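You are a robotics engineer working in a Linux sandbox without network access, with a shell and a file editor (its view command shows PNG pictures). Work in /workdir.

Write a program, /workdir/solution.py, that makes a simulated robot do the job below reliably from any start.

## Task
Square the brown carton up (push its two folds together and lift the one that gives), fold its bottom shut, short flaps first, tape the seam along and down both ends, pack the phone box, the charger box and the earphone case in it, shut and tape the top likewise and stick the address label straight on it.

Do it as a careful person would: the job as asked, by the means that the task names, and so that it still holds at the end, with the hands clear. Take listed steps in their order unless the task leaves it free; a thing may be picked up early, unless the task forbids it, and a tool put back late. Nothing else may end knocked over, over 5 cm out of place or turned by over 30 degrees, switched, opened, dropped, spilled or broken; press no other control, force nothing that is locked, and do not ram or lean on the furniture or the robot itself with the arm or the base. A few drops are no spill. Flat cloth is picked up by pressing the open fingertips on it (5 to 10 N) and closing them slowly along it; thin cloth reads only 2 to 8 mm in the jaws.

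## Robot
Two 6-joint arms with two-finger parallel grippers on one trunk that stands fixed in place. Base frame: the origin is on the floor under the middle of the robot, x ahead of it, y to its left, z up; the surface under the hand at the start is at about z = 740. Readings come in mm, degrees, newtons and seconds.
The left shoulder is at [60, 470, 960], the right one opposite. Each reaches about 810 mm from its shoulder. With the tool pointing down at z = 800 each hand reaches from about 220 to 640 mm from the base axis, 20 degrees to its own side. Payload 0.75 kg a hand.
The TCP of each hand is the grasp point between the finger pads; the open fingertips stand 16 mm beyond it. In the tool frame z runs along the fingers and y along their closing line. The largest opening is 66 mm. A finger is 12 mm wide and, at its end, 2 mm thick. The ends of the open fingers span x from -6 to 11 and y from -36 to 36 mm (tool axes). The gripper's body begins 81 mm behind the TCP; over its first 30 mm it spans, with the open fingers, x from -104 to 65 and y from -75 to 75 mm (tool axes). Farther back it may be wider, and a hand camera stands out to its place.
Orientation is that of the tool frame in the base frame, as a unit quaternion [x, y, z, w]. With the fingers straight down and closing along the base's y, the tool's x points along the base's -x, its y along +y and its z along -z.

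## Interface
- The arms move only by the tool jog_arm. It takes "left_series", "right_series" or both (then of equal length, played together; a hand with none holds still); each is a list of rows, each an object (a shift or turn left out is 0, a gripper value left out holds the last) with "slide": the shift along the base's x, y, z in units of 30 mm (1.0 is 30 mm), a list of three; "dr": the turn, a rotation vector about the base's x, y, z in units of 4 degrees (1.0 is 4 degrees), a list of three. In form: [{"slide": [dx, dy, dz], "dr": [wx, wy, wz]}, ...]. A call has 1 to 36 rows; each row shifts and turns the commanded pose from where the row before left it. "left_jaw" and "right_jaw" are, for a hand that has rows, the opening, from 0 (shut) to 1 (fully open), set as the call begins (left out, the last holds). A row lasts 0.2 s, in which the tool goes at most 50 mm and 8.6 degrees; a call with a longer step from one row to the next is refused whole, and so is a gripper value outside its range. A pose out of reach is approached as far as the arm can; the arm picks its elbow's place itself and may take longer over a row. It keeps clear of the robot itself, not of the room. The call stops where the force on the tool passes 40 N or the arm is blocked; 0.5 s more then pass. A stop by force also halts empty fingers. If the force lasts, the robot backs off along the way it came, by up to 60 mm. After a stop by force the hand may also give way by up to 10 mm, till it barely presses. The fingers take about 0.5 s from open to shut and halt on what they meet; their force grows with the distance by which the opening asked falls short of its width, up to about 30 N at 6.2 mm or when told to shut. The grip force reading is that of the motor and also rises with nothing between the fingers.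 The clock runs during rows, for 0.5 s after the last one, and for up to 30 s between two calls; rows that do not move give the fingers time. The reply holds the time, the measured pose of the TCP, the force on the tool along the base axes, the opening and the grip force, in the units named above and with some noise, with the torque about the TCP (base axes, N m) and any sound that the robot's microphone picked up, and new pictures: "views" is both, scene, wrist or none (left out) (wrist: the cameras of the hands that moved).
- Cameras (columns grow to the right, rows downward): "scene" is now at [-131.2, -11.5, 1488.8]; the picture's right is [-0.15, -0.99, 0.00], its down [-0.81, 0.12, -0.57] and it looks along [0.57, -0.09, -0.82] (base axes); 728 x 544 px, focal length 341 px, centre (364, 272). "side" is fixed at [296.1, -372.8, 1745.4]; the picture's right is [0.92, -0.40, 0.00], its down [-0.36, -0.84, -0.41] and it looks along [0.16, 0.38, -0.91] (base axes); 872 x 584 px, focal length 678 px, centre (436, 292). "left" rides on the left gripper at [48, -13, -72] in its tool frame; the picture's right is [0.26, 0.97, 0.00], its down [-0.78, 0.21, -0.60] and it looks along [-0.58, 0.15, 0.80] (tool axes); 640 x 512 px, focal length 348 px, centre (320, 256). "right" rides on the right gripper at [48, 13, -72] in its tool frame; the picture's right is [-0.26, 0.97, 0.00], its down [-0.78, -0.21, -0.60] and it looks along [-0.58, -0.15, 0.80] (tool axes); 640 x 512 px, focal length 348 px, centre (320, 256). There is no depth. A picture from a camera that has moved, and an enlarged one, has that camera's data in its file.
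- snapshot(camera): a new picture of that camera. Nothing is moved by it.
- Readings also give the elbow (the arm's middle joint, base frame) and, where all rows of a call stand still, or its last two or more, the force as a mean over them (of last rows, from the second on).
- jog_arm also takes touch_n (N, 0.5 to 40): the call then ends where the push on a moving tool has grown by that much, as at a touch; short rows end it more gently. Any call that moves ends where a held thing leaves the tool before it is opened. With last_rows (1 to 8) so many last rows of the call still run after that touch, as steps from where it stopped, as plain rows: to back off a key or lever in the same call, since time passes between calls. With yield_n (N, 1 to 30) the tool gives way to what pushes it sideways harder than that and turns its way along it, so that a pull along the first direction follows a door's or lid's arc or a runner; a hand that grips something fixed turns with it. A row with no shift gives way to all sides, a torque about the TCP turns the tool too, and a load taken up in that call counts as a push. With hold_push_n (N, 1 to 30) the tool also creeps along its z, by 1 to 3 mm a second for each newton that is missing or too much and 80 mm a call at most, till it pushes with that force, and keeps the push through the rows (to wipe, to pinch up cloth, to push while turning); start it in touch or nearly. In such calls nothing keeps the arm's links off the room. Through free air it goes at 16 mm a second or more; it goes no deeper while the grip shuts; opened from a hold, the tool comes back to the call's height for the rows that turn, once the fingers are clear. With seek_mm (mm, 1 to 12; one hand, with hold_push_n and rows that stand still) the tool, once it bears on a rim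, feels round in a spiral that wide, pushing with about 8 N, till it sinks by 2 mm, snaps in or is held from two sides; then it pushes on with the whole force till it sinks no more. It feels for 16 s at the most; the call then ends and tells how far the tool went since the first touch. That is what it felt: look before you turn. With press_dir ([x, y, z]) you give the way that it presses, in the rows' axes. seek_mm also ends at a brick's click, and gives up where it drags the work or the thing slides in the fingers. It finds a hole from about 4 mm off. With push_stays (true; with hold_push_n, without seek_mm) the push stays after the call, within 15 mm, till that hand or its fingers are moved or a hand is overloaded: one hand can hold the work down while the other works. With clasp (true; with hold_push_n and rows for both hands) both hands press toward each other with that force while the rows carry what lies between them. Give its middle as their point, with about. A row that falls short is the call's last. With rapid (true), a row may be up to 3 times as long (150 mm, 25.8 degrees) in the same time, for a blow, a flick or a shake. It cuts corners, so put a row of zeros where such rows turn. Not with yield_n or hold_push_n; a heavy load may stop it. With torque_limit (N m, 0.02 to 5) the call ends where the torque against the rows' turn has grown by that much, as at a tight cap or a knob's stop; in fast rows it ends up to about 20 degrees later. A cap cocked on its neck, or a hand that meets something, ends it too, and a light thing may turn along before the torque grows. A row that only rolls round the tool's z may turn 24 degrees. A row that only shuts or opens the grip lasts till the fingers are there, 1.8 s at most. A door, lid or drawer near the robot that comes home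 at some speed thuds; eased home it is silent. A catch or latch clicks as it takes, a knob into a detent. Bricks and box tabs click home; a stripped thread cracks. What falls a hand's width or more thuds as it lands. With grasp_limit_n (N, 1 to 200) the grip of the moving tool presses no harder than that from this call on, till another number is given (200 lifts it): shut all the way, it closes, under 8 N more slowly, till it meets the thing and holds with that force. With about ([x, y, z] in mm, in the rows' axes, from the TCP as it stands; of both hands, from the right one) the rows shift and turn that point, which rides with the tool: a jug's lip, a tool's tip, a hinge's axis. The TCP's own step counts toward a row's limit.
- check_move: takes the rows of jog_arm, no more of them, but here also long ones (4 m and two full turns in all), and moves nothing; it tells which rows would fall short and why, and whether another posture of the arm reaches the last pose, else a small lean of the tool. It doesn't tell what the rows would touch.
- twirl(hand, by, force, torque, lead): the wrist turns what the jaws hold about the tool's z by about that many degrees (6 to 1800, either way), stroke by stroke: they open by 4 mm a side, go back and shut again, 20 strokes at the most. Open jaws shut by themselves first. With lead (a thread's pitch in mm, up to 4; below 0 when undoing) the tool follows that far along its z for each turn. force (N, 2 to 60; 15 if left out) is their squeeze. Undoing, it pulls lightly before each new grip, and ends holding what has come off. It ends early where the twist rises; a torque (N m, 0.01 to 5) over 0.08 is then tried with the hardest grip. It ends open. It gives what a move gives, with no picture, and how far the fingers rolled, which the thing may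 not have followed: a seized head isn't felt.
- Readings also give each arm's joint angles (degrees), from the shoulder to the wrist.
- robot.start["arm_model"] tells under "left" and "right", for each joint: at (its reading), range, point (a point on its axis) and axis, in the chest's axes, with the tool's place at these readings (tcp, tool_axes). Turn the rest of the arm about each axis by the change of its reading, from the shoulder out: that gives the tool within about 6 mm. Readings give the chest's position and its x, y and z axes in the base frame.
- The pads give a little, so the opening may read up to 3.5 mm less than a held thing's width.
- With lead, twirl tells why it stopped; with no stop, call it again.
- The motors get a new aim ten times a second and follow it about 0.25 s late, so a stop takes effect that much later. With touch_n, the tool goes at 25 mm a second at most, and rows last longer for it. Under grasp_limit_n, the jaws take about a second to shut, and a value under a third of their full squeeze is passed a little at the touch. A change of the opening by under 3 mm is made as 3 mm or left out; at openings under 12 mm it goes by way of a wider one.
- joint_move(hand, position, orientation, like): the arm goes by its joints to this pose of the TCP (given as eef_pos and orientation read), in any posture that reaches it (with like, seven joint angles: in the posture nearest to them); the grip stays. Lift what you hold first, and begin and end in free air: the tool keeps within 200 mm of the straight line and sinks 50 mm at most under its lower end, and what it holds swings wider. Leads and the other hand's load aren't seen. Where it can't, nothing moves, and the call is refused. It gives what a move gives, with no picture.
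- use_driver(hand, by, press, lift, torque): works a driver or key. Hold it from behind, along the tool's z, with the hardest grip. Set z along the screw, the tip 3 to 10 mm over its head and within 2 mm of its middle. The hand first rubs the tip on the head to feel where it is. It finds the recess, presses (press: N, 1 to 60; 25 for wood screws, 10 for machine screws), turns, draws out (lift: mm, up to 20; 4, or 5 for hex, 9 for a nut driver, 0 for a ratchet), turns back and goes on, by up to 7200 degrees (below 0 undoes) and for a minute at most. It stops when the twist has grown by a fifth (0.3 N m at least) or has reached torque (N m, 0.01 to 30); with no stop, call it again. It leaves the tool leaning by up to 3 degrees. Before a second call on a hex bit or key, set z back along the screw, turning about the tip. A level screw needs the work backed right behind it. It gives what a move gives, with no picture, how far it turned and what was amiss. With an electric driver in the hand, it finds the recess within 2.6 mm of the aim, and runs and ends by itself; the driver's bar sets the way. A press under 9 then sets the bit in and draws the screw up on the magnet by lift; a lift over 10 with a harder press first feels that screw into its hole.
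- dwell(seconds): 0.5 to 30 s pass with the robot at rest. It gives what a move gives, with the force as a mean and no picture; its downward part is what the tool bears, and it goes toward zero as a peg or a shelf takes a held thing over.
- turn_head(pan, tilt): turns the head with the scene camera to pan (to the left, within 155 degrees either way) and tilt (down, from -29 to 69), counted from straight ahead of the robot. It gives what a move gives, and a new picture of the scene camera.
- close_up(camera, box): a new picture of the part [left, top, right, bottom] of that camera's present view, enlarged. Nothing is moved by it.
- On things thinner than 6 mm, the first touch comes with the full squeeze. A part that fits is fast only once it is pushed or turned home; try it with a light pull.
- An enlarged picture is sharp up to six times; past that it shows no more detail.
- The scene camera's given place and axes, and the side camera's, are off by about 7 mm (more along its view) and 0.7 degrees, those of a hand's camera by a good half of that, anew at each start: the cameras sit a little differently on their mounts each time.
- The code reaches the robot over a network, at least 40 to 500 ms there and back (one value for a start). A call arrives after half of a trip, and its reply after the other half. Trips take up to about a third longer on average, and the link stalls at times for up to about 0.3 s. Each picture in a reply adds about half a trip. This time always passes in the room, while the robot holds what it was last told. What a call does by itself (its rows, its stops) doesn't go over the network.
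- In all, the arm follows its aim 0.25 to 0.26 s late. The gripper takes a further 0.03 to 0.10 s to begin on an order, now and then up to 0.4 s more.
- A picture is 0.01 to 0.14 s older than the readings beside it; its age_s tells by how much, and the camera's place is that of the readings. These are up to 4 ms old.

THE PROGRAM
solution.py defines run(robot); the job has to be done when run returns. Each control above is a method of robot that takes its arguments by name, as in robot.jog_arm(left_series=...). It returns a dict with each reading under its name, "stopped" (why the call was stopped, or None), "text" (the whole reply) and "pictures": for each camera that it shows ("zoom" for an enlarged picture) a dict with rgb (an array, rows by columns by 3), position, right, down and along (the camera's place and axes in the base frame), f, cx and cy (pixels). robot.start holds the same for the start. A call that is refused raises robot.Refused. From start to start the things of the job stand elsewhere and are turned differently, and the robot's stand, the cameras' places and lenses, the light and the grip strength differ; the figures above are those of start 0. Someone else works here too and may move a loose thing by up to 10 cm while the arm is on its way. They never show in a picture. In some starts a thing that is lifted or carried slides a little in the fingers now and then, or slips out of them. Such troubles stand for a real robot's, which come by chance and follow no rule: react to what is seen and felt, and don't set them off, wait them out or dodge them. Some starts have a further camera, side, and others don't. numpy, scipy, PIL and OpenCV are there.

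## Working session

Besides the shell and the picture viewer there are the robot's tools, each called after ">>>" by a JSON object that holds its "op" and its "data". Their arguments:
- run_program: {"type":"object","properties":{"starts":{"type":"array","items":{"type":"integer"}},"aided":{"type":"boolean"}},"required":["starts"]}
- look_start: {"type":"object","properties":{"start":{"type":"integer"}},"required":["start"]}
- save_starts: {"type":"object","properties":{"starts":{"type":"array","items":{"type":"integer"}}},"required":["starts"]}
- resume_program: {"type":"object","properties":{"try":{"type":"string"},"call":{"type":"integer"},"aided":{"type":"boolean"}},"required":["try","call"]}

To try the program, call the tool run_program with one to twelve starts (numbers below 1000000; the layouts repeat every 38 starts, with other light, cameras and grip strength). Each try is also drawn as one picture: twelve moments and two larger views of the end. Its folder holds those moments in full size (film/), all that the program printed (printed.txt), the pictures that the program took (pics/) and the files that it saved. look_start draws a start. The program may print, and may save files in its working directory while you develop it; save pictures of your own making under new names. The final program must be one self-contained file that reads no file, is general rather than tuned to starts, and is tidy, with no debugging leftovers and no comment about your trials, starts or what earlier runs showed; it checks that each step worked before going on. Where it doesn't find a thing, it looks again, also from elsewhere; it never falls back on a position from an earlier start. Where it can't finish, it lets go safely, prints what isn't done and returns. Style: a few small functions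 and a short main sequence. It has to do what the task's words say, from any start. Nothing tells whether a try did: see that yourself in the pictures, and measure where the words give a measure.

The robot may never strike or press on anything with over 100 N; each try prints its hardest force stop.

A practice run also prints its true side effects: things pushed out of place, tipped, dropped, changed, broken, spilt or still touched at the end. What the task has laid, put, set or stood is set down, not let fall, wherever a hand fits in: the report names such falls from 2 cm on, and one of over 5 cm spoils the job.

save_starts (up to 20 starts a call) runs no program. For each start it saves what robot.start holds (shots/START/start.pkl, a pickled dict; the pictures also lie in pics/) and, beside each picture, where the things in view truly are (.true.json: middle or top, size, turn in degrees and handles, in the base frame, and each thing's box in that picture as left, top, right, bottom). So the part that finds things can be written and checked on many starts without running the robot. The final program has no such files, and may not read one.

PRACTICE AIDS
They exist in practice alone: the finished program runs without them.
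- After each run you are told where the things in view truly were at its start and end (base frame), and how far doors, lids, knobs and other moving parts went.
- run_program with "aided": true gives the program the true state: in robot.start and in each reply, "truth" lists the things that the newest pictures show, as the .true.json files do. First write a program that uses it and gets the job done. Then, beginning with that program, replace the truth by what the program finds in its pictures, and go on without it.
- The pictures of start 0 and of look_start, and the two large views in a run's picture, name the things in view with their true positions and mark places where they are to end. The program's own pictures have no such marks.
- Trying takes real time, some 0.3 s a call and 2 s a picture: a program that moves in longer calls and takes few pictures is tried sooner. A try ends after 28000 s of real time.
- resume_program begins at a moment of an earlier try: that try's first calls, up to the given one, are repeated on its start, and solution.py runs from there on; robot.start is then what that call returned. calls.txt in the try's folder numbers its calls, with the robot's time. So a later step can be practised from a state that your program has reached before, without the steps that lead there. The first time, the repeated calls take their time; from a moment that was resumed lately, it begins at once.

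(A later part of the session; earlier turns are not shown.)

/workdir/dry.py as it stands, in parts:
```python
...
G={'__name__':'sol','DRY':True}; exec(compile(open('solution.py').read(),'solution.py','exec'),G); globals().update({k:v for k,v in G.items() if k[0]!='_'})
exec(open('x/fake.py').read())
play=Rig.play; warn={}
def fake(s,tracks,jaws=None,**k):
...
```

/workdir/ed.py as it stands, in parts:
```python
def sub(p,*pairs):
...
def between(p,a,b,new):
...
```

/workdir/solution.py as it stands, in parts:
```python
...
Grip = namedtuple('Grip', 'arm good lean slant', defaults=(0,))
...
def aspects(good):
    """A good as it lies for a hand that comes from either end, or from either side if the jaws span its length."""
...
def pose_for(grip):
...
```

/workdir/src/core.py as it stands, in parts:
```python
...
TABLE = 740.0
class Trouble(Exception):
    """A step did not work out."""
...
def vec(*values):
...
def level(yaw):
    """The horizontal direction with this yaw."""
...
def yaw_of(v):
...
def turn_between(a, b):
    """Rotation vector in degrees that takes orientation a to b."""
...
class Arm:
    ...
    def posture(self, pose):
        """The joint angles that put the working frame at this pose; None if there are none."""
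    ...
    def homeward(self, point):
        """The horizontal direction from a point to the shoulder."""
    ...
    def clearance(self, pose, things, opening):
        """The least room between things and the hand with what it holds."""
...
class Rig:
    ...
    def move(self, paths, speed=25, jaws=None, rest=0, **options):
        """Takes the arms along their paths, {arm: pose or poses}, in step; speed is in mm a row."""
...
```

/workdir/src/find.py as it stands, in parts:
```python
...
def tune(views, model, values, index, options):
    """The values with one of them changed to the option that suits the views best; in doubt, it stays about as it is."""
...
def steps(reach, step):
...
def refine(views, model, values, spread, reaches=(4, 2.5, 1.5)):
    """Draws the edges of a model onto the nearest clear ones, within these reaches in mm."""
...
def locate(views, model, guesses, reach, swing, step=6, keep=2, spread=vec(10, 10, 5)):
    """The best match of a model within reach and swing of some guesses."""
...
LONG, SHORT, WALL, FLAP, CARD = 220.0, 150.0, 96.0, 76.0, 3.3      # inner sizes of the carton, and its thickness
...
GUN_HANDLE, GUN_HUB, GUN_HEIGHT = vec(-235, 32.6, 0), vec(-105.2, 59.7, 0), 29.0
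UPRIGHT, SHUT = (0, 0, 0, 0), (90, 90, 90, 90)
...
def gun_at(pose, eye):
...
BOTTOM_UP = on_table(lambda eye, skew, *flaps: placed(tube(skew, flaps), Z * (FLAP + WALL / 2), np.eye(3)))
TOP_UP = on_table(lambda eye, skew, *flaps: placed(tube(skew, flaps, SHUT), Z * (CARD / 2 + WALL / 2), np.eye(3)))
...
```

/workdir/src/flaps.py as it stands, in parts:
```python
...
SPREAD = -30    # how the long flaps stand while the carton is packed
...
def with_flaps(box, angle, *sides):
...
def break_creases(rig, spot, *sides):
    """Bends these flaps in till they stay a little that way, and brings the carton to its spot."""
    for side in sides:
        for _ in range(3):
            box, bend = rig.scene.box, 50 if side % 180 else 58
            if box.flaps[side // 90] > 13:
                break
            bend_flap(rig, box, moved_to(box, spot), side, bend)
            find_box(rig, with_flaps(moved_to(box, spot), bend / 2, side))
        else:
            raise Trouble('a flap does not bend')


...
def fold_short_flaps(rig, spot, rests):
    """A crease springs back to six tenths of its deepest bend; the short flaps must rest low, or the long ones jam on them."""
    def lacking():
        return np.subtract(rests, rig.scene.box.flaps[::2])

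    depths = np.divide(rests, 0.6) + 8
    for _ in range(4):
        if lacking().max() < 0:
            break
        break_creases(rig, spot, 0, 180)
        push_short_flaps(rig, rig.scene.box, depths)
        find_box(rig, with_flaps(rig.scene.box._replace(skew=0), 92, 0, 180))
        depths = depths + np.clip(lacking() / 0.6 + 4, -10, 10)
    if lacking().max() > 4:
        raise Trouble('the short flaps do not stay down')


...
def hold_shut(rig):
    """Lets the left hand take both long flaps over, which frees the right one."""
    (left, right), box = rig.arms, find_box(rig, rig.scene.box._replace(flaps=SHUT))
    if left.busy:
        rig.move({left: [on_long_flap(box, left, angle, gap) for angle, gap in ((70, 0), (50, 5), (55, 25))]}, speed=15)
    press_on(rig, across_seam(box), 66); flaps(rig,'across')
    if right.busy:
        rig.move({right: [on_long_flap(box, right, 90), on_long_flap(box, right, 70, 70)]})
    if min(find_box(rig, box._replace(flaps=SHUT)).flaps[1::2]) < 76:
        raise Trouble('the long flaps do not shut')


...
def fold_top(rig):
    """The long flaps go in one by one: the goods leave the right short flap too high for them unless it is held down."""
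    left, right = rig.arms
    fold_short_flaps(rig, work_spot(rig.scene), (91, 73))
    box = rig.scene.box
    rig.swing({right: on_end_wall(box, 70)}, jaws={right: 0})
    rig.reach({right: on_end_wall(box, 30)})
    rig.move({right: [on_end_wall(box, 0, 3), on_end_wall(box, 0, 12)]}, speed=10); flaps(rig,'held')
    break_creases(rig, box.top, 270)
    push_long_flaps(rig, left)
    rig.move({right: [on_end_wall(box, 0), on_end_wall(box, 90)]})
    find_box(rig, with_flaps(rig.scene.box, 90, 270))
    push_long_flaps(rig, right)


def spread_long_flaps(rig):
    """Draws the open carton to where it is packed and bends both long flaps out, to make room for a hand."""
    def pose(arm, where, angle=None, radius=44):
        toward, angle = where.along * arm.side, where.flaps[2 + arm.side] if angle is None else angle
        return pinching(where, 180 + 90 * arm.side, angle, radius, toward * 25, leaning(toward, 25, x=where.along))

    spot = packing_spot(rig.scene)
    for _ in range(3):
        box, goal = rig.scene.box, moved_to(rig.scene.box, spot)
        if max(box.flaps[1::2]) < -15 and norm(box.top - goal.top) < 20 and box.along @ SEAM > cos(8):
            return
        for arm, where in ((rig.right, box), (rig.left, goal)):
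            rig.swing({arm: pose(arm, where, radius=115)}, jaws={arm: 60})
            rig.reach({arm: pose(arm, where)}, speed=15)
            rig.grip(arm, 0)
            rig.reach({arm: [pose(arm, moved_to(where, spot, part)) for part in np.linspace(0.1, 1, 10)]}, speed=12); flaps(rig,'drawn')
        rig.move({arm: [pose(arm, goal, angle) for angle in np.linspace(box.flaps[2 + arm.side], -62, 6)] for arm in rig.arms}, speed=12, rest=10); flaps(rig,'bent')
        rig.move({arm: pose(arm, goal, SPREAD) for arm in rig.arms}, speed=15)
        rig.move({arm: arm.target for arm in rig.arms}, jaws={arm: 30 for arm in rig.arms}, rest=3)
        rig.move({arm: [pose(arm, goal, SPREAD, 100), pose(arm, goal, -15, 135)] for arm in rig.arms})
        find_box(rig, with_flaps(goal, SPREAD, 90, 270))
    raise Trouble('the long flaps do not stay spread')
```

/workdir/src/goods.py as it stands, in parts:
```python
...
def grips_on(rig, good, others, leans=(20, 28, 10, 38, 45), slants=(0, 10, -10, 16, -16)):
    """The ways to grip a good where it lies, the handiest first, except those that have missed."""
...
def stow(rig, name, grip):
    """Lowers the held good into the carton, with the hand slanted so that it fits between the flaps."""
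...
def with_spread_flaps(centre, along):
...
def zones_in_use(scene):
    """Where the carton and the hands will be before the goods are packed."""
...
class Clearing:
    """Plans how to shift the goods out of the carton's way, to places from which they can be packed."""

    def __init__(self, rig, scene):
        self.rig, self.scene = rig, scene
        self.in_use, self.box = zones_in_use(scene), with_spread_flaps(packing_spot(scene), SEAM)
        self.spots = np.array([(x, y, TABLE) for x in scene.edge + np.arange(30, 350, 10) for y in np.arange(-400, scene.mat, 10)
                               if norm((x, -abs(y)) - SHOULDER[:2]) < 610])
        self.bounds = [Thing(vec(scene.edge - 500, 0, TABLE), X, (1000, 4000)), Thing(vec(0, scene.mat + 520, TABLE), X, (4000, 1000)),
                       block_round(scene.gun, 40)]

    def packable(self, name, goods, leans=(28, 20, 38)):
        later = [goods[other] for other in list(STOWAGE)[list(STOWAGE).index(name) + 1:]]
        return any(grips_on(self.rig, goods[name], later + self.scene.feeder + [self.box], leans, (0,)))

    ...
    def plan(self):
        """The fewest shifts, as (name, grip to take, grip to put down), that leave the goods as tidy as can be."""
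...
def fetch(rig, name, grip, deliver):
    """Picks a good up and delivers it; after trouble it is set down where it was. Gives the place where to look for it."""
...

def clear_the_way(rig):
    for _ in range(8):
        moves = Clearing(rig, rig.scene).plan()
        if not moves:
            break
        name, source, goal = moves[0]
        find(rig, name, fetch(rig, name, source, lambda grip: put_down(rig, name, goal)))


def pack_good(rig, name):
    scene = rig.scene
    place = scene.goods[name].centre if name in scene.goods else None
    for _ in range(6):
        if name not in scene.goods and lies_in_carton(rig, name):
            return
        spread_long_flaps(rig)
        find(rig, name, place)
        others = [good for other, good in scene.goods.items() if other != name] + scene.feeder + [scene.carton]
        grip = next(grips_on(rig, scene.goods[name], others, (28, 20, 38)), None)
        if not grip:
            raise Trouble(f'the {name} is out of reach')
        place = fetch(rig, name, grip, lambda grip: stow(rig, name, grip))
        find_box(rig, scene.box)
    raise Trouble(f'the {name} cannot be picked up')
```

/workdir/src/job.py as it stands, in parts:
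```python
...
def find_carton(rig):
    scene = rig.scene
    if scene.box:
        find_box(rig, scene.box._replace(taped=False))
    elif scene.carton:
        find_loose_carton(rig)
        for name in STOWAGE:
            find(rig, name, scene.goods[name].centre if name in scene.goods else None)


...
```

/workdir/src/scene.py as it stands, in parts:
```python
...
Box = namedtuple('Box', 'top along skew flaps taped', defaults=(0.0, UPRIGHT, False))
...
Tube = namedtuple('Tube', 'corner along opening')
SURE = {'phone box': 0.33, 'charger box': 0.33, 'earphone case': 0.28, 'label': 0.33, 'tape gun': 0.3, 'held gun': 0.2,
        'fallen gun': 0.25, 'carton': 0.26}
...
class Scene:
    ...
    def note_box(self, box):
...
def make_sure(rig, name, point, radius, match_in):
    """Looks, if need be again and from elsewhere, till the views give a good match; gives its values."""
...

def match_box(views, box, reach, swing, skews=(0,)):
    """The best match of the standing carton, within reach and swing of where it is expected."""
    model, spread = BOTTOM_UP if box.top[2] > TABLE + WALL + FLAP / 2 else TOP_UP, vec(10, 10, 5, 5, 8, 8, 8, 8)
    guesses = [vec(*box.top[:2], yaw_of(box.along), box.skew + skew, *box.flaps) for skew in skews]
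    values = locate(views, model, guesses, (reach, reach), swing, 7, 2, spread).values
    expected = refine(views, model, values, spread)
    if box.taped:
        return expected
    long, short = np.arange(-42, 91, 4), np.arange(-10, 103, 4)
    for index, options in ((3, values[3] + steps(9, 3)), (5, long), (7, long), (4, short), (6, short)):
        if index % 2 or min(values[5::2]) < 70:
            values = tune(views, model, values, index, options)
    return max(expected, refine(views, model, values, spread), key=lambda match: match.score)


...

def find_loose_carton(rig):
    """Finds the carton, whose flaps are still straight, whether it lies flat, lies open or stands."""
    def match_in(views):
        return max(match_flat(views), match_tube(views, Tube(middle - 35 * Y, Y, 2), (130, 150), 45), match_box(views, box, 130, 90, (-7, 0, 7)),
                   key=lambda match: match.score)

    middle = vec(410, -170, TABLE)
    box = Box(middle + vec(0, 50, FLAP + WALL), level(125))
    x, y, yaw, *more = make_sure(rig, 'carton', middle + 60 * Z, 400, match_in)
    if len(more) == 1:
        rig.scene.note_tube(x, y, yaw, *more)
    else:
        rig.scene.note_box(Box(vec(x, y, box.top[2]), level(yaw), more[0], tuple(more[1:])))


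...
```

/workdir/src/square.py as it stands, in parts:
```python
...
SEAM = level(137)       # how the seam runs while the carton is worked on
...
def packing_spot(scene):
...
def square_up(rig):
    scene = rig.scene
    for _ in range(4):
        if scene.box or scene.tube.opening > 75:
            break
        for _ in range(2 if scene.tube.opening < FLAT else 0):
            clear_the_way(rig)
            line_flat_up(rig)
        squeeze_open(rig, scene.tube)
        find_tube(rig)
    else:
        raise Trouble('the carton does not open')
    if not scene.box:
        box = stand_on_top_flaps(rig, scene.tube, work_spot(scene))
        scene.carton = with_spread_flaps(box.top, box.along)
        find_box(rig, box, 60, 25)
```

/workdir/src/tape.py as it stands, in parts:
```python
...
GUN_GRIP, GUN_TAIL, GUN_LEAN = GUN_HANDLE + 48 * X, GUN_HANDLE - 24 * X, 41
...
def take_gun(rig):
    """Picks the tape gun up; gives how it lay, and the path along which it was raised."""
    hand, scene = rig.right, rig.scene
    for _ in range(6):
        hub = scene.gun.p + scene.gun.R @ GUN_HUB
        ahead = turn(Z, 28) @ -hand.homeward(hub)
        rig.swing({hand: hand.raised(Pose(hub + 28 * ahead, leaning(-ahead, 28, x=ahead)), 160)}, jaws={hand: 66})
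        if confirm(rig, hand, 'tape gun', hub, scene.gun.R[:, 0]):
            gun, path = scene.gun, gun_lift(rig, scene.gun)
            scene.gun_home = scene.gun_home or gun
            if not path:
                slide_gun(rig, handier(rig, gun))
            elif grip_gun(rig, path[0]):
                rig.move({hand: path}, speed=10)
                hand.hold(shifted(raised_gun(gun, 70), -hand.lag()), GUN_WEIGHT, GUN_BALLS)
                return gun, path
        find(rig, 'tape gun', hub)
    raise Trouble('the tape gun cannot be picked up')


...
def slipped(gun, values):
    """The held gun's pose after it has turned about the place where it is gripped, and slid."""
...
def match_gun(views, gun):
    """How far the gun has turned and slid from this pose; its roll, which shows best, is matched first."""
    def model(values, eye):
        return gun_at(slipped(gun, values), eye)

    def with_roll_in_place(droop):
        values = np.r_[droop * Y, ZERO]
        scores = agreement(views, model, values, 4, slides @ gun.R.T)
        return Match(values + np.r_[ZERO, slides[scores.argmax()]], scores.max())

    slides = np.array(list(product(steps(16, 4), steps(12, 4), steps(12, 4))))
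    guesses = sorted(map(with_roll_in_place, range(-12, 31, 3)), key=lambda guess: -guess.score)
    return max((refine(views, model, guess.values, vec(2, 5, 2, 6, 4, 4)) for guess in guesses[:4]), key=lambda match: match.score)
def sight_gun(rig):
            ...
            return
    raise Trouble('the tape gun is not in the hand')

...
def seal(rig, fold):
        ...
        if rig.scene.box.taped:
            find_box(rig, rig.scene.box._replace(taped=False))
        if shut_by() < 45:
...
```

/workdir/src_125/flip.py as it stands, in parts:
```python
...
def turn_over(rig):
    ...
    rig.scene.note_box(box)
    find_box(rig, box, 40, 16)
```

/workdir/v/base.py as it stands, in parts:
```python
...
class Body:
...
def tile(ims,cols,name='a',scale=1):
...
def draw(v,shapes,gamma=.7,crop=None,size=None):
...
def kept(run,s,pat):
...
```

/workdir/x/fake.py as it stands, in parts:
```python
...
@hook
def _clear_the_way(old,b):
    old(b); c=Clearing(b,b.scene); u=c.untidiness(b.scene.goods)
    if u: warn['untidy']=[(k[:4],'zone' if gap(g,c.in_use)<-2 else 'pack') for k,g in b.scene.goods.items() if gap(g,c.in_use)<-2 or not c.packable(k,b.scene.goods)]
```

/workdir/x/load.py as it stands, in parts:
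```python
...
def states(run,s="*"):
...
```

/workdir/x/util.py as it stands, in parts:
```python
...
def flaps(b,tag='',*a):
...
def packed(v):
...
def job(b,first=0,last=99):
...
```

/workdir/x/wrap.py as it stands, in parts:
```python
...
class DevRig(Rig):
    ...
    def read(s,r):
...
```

```bash
cd /workdir && cat > v/hg.py <<'E'
exec(open('/workdir/v/base.py').read())
ims=[]
for run,s,pat in (('134',1,'641_gun'),('134',7,'508_gun')):
    for b,vs in kept(run,s,pat):
        gun,g,_=b.args; rv=turn_between(np.eye(3),gun.R.T@g.R); sl=gun.R.T@(g.p+g.R@GUN_GRIP-gun.p-gun.R@GUN_GRIP); m=match_gun(vs,gun)
        model=lambda v,eye:gun_at(slipped(gun,v),eye); t=refine(vs,model,np.r_[rv,sl],vec(2,5,2,6,4,4))
        print(b.name,'true',rv.round(),sl.round(),'found',m.values.round(),round(m.score,2),'from true',t.values.round(),round(t.score,2))
        ims+=[draw(v,[gun_at(g,v.p),gun_at(slipped(gun,m.values),v.p)],crop=(g.p+g.R@GUN_HUB,190),size=450) for v in vs]
tile(ims,4)
E
python3 v/hg.py; cat > tmp/t.py <<'E'
exec(open('v/base.py').read())
S=states(134,12); s=S[max(k for k in S if k<=420)]; b=Body(); b.scene=sc=s['scene']; b.left,b.right=b.arms=s['arms']; g=sc.goods['earphone case']; print(g,sc.box.top,sc.label,sc.misses)
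for arm in b.arms:
  for asp in aspects(g):
    for lean in(20,28,38):
        gr=Grip(arm,asp,lean); p=pose_for(gr); q=arm.posture(p); print(arm.name,round(yaw_of(asp.along)),lean,round(asp.along@arm.homeward(g.centre),1),None if q is None else q.round(),round(arm.clearance(p,sc.feeder,66)),round(arm.clearance(p,[sc.carton],66)))
E
python3 tmp/t.py | head -14
```

```text
134_1/v641_gun true [ 0. -4.  2.] [ 30.  -4. -20.] found [  0.  -1.  -0.  16.  11. -15.] 0.11 from true [  1.  -4.   3.  32.  -2. -20.] 0.42
134_7/v508_gun true [  1. -18.   1.] [-2. -6. -7.] found [  0. -13.  -0.  -3.  -3.   2.] 0.19 from true [  1. -18.   0.  -1.  -2.  -6.] 0.26
Thing(centre=array([487.73,  81.76, 740.  ]), along=array([0.73, 0.68, 0.  ]), size=(58, 46, 24)) [365.36 -80.74 837.65] Thing(centre=array([586.88, 125.  , 740.  ]), along=array([ 1., -0.,  0.]), size=(114, 76, 75)) []
left 43 20 -0.1 [  35.   66.   39.   20.   80. -106.] -15 20
left 43 28 -0.1 None -26 42
left 43 38 -0.1 None -34 70
left -137 20 0.1 [ 50.  62.  48. -21.  73.  99.] 30 -22
left -137 28 0.1 [ 52.  63.  46. -29.  75. 104.] 32 -35
left -137 38 0.1 [ 55.  67.  43. -38.  79. 109.] 33 -60
left 133 20 1.0 [41. 46. 79.  3. 35. -8.] -3 7
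left 133 28 1.0 [ 41.  43.  87.   8.  21. -13.] 3 8
left 133 38 1.0 [ 41.  42.  96.  44.   6. -49.] 11 9
left -47 20 -1.0 None -12 3
left -47 28 -1.0 None -15 3
left -47 38 -1.0 None -18 2
right 43 20 -1.0 None -15 20
```

View /workdir/tmp/a.png

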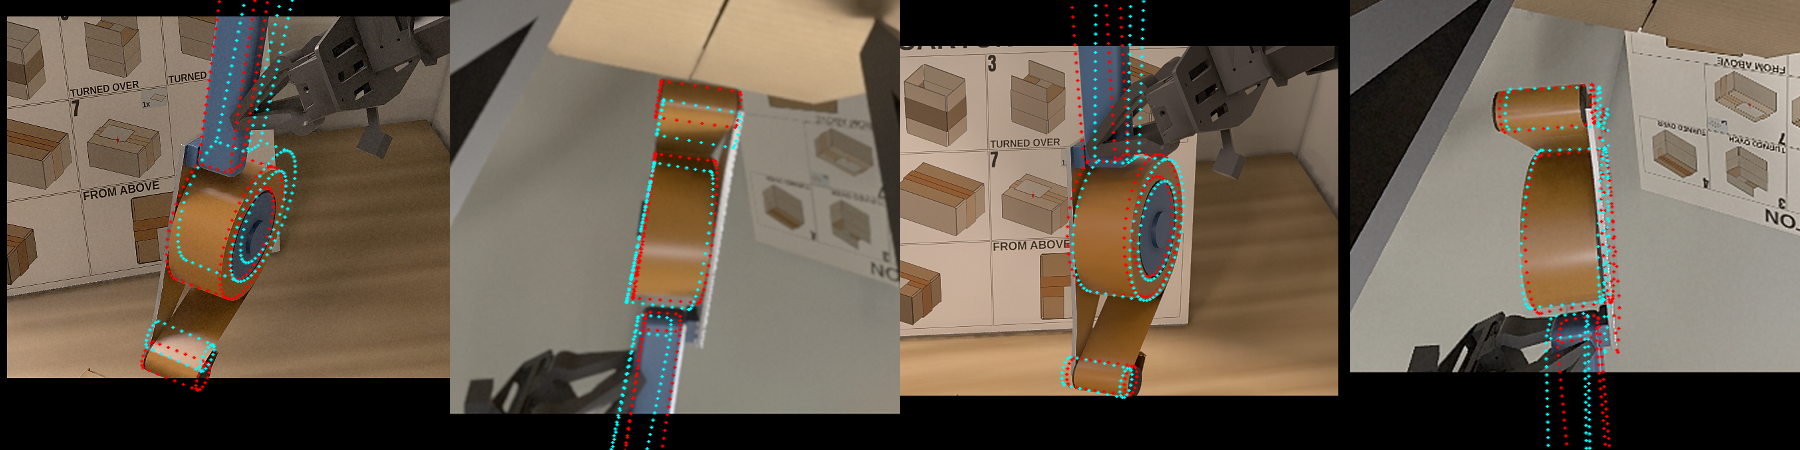

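```bash
cd /workdir && cat > tmp/e.py <<'E'
from ed import *
between('src/scene.py','def match_box(views','def find_loose_carton','''def match_box(views, box, reach, swing, sides=SIDES, skews=(-7, 0, 7)):
    """The best match of the standing carton, within reach and swing of where it is expected; the flaps on these sides may stand anyhow."""
    model, spread = BOTTOM_UP if box.top[2] > TABLE + WALL + FLAP / 2 else TOP_UP, vec(10, 10, 5, 5, 8, 8, 8, 8)
    guesses = [vec(*box.top[:2], yaw_of(box.along), box.skew + skew, *box.flaps) for skew in skews]
    values = locate(views, model, guesses, (reach, reach), swing, 7, 2, spread).values
    expected = refine(views, model, values, spread)
    values = tune(views, model, values, 3, values[3] + steps(9, 3))
    for side in sides:
        if side % 180 or min(values[5::2]) < 70:
            values = tune(views, model, values, 4 + side // 90, np.arange(-42, 91, 4) if side % 180 else np.arange(-10, 103, 4))
    return max(expected, refine(views, model, values, spread), key=lambda match: match.score)


def find_box(rig, box, *sides, reach=28, swing=12):
    """Finds the standing carton, which is expected as given, and how far the flaps on these sides are folded in."""
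    def match_in(views):
        match = match_box(views, box, reach, swing, sides, (0,))
        for enough, wider in ((0.31, 35), (SURE['carton'], 90)):
            if match.score < enough:
                match = max(match, match_box(views, box, 120, wider, () if box.taped else SIDES), key=lambda match: match.score)
        return match

    x, y, yaw, skew, *flaps = make_sure(rig, 'carton', box.top - 20 * Z, 190 + reach, match_in)
    rig.scene.note_box(Box(vec(x, y, box.top[2]), level(yaw), skew, tuple(flaps), box.taped))
    return rig.scene.box


''')
sub('src/scene.py','match_box(views, box, 130, 90, (-7, 0, 7))','match_box(views, box, 130, 90, ())',
"SURE = {","LONG_SIDES, SHORT_SIDES = (90, 270), (0, 180)       # in degrees from the way of the seam\nSIDES = LONG_SIDES + SHORT_SIDES\nSURE = {")
sub('src/square.py','find_box(rig, box, 60, 25)','find_box(rig, box, reach=60, swing=25)','clear_the_way(rig)','clear_the_way(rig, zones_in_use(scene))')
sub('src/flip.py','find_box(rig, box, 40, 16)','find_box(rig, box, reach=40, swing=16)')
sub('src/flaps.py','bend / 2, side))','bend / 2, side), side)','break_creases(rig, spot, 0, 180)','break_creases(rig, spot, *SHORT_SIDES)',
'92, 0, 180))','92, *SHORT_SIDES), *SHORT_SIDES)','find_box(rig, rig.scene.box._replace(flaps=SHUT))','find_box(rig, rig.scene.box._replace(flaps=SHUT), *LONG_SIDES)',
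'find_box(rig, box._replace(flaps=SHUT))','find_box(rig, box._replace(flaps=SHUT), *LONG_SIDES)','find_box(rig, with_flaps(rig.scene.box, 90, 270))','find_box(rig, with_flaps(rig.scene.box, 90, 270), *SIDES)',
'with_flaps(goal, SPREAD, 90, 270))','with_flaps(goal, SPREAD, *LONG_SIDES), *LONG_SIDES)')
sub('src/tape.py','find_box(rig, rig.scene.box._replace(taped=False))','find_box(rig, rig.scene.box._replace(taped=False), *SIDES)',
'''                rig.move({hand: path}, speed=10)
''','''                rig.move({hand: path[:3]}, speed=10, grasp_limit_n=16)
                rig.move({hand: path[3:]}, speed=10, jaws={hand: 0}, grasp_limit_n=200)
''','range(-12, 31, 3)','range(-18, 25, 3)',"raise Trouble('the tape gun is not in the hand')","raise Trouble('the tape gun has slipped in the hand')")
sub('src/job.py','find_box(rig, scene.box._replace(taped=False))','find_box(rig, scene.box._replace(taped=False), *SIDES)')
sub('src/goods.py','''    """Plans how to shift the goods out of the carton's way, to places from which they can be packed."""

    def __init__(self, rig, scene):
        self.rig, self.scene = rig, scene
        self.in_use, self.box = zones_in_use(scene), with_spread_flaps(packing_spot(scene), SEAM)
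''','''    """Plans how to shift the goods out of the zones in use, to places from which they can be packed."""

    def __init__(self, rig, in_use):
        self.rig, self.scene = rig, (scene := rig.scene)
        self.in_use, self.box = in_use, scene.carton if scene.box else with_spread_flaps(packing_spot(scene), SEAM)
''','def clear_the_way(rig):','def clear_the_way(rig, in_use):','Clearing(rig, rig.scene).plan()','Clearing(rig, in_use).plan()',
'''        grip = next(grips_on(rig, scene.goods[name], others, (28, 20, 38)), None)
        if not grip:
            raise Trouble(f'the {name} is out of reach')
        place = fetch(rig, name, grip, lambda grip: stow(rig, name, grip))
        find_box(rig, scene.box)
''','''        if grip := next(grips_on(rig, scene.goods[name], others, (28, 20, 38, 24, 33)), None):
            place = fetch(rig, name, grip, lambda grip: stow(rig, name, grip))
            find_box(rig, scene.box)
        else:
            clear_the_way(rig, [scene.carton])
            place = scene.goods[name].centre
''')
sub('x/fake.py',"""def _clear_the_way(old,b):
    old(b); c=Clearing(b,b.scene)""","""def _clear_the_way(old,b,z):
    old(b,z); c=Clearing(b,z)""")
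E
PYTHONPATH=. python3 tmp/e.py; grep -n "find_box(" src/*.py | cut -c1-170; ./mk.py x/m1.py; for d in -12 -19; do DROOP=$d ./dry.py 7 34 19; done
```

```text
src/flaps.py:70:            find_box(rig, with_flaps(moved_to(box, spot), bend / 2, side), side)
src/flaps.py:109:        find_box(rig, with_flaps(rig.scene.box._replace(skew=0), 92, *SHORT_SIDES), *SHORT_SIDES)
src/flaps.py:156:    (left, right), box = rig.arms, find_box(rig, rig.scene.box._replace(flaps=SHUT), *LONG_SIDES)
src/flaps.py:162:    if min(find_box(rig, box._replace(flaps=SHUT), *LONG_SIDES).flaps[1::2]) < 76:
src/flaps.py:191:    find_box(rig, with_flaps(rig.scene.box, 90, 270), *SIDES)
src/flaps.py:215:        find_box(rig, with_flaps(goal, SPREAD, *LONG_SIDES), *LONG_SIDES)
src/flip.py:27:    find_box(rig, box, reach=40, swing=16)
src/goods.py:110:    box = find_box(rig, rig.scene.box)
src/goods.py:220:            find_box(rig, scene.box)
src/job.py:21:        find_box(rig, scene.box._replace(taped=False), *SIDES)
src/label.py:96:    if not label_on(rig, find_box(rig, rig.scene.box)):
src/scene.py:144:def find_box(rig, box, *sides, reach=28, swing=12):
src/square.py:164:        find_box(rig, box, reach=60, swing=25)
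src/tape.py:334:    box = find_box(rig, rig.scene.box._replace(flaps=SHUT, taped=True))
src/tape.py:361:            find_box(rig, rig.scene.box._replace(taped=False), *SIDES)
Trouble: something slipped out of a hand
dry 25 Dropped('something slipped out of a hand') play:376 < fake:21 < play:2440 < move:329 < tape_seam:2030 < seal:2086 < attempt:2256 < dev_trouble:2409 < attempt:2259 < job:2414 124
Trouble: something slipped out of a hand
dry 7 Dropped('something slipped out of a hand') play:376 < fake:21 < play:2440 < move:329 < tape_seam:2030 < seal:2086 < attempt:2256 < dev_trouble:2409 < attempt:2259 < job:2414 105 (slide [-40.  60.   8.])
Trouble: something slipped out of a hand
dry 34 Dropped('something slipped out of a hand') play:376 < fake:21 < play:2440 < move:329 < tape_seam:2030 < seal:2086 < attempt:2256 < dev_trouble:2409 < attempt:2259 < job:2414 138
Trouble: something slipped out of a hand
dry 19 Dropped('something slipped out of a hand') play:376 < fake:21 < play:2440 < move:329 < tape_seam:2030 < seal:2086 < attempt:2256 < dev_trouble:2409 < attempt:2259 < job:2414 119 (l push_short_flaps 44/58/10) (slide [-40.  20.   4.])
Trouble: something slipped out of a hand
dry 7 Dropped('something slipped out of a hand') play:376 < fake:21 < play:2440 < move:329 < tape_seam:2030 < seal:2086 < attempt:2256 < dev_trouble:2409 < attempt:2259 < job:2414 105 (slide [-40.  60.   8.])
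Trouble: something slipped out of a hand
dry 34 Dropped('something slipped out of a hand') play:376 < fake:21 < play:2440 < move:329 < tape_seam:2030 < seal:2086 < attempt:2256 < dev_trouble:2409 < attempt:2259 < job:2414 138
Trouble: something slipped out of a hand
dry 19 Dropped('something slipped out of a hand') play:376 < fake:21 < play:2440 < move:329 < tape_seam:2030 < seal:2086 < attempt:2256 < dev_trouble:2409 < attempt:2259 < job:2414 119 (l push_short_flaps 44/58/10) (slide [-40.  20.   4.])
```

```bash
cd /workdir && cat src/ORDER && wc -l src/* && cat dry.py && cat dryall.sh && cat mk.py
```

```text
core sight find scene square goods flaps tape flip label job
     1 src/ORDER
   426 src/core.py
   246 src/find.py
   216 src/flaps.py
    27 src/flip.py
   224 src/goods.py
    68 src/job.py
    97 src/label.py
   178 src/scene.py
   258 src/sight.py
   164 src/square.py
   368 src/tape.py
  2273 total
#!/usr/bin/env python3
"""kinematic dry run of solution.py (ideal arms, ideal perception): dry.py [layouts]"""
import sys,io,contextlib,pickle,os,traceback
os.chdir('/workdir'); sys.path.insert(0,'.'); from tab import truth
G={'__name__':'sol','DRY':True}; exec(compile(open('solution.py').read(),'solution.py','exec'),G); globals().update({k:v for k,v in G.items() if k[0]!='_'})
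exec(open('x/fake.py').read())
play=Rig.play; warn={}
def fake(s,tracks,jaws=None,**k):
    for arm,t in tracks.items():
        Q=np.array([q for q,f in t])
        if Q[:,4].min()<11 or Q[:,2].min()<44 or abs(Q[:,[3,5]]).max()>163:
            f=sys._getframe()
            while f.f_code.co_name in('fake','play','move','swing','reach','grip','settle','feel','retire','go','roll','leave'): f=f.f_back
            warn.setdefault(f'{arm.name[0]} {f.f_code.co_name}',f'{Q[:,2].min():.0f}/{Q[:,4].min():.0f}/{abs(Q[:,[3,5]]).max():.0f}')
    if s.right in tracks and s.scene.gun_home or s.scene.gun:
        a=s.right; r=min([a.clearance(a.pose_at(q),[s.scene.wall],a.width) for q,f in tracks.get(a,[])[::2]],default=99)
        if r<4:
            f=sys._getframe()
            while f.f_code.co_name in('fake','play','move','swing','reach','grip','settle','feel','go','roll','leave'): f=f.f_back
            warn.setdefault(f'WALL {f.f_code.co_name}',round(r))
    play(s,tracks,jaws,**k)
    for arm in s.arms: arm.joints=arm.goal
    for arm,w in (jaws or {}).items():
        arm.width=min(w,66); f=sys._getframe()
        while f and f.f_code.co_name not in('take','grip_gun','take_label'): f=f.f_back
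        if f and not w: arm.width=f.f_locals.get('width',21 if 'gun' in f.f_code.co_name else 0)
Rig.play=fake
for n in map(int,sys.argv[1:] or [25]):
    d=pickle.load(open(f'shots/{n}/start.pkl','rb')); T={k.replace('brown carton ',''):v for k,v in truth(n).items()}; warn.clear()
    if 'back wall' not in T: c=T['brown carton']; T['back wall']={'axis':level(c['yaw']-90),'centre':tv(c['centre'])+150*level(c['yaw'])}
    g=pickle.load(open('tmp/guns.pkl','rb'))[n]; T['blue tape gun']=g
    if 'GUN' in os.environ:
        u=np.random.default_rng(n+int(os.environ['GUN'])).uniform(-1,1,3); T['blue tape gun']={'centre':g['centre']+vec(15*u[0],6*u[1],0),'yaw':g['yaw']+3*u[2]}
    W.clear(); W['scene']=true_scene(T); W['scene'].side=g['side']
    class Fake:
        class Refused(Exception): pass
        start=d
        def __getattr__(s,n): return lambda **k: dict(stopped=None,text='',pictures=dict(d['pictures'],zoom=d['pictures']['scene']))
    try: run(Fake()); r='ok'
    except Exception as e: r=repr(e)+' '+' < '.join(f'{f.name}:{f.lineno}' for f in traceback.extract_tb(e.__traceback__)[:2:-1] if f.name not in('<lambda>','steps_of'))
    print('dry',n,r,DEV[0].n,*[f'({k} {v})' for k,v in warn.items()],flush=True)
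#!/bin/bash
cd /workdir; (python3 dry.py $(seq 0 2 37) > tmp/d0.txt &  python3 dry.py $(seq 1 2 37) > tmp/d1.txt; wait); cat tmp/d0.txt tmp/d1.txt | sort -k2 -n | grep -E "${1:-untidy|Trouble|Error}" | cut -c1-260; echo done
#!/usr/bin/env python3
# mk.py [run:call] experiment.py : all of src/ + x/util.py + experiment + harness
import sys,pickle,base64,glob,py_compile,os
os.chdir('/workdir'); a=sys.argv[1:]; st=''
if ':' in a[0]:
    r,c=a.pop(0).split(':'); r,_,s=r.partition('_'); d=glob.glob(f'runs/{int(r):03d}_start{s or "*"}')[0]
    log=pickle.load(open(d+'/state.pkl','rb')); c=int(c) if c else max(log)
    st=base64.b64encode(log[c]).decode(); print(d,c)
src=[f'src/{n}.py' for n in open('src/ORDER').read().split()]
open('solution.py','w').write(''.join(open(f).read()+'\n' for f in src+['x/util.py']+a)+f'STATE={st!r}\n'+open('x/wrap.py').read())
py_compile.compile('solution.py',doraise=True)
os.system('python3 dry.py')
```

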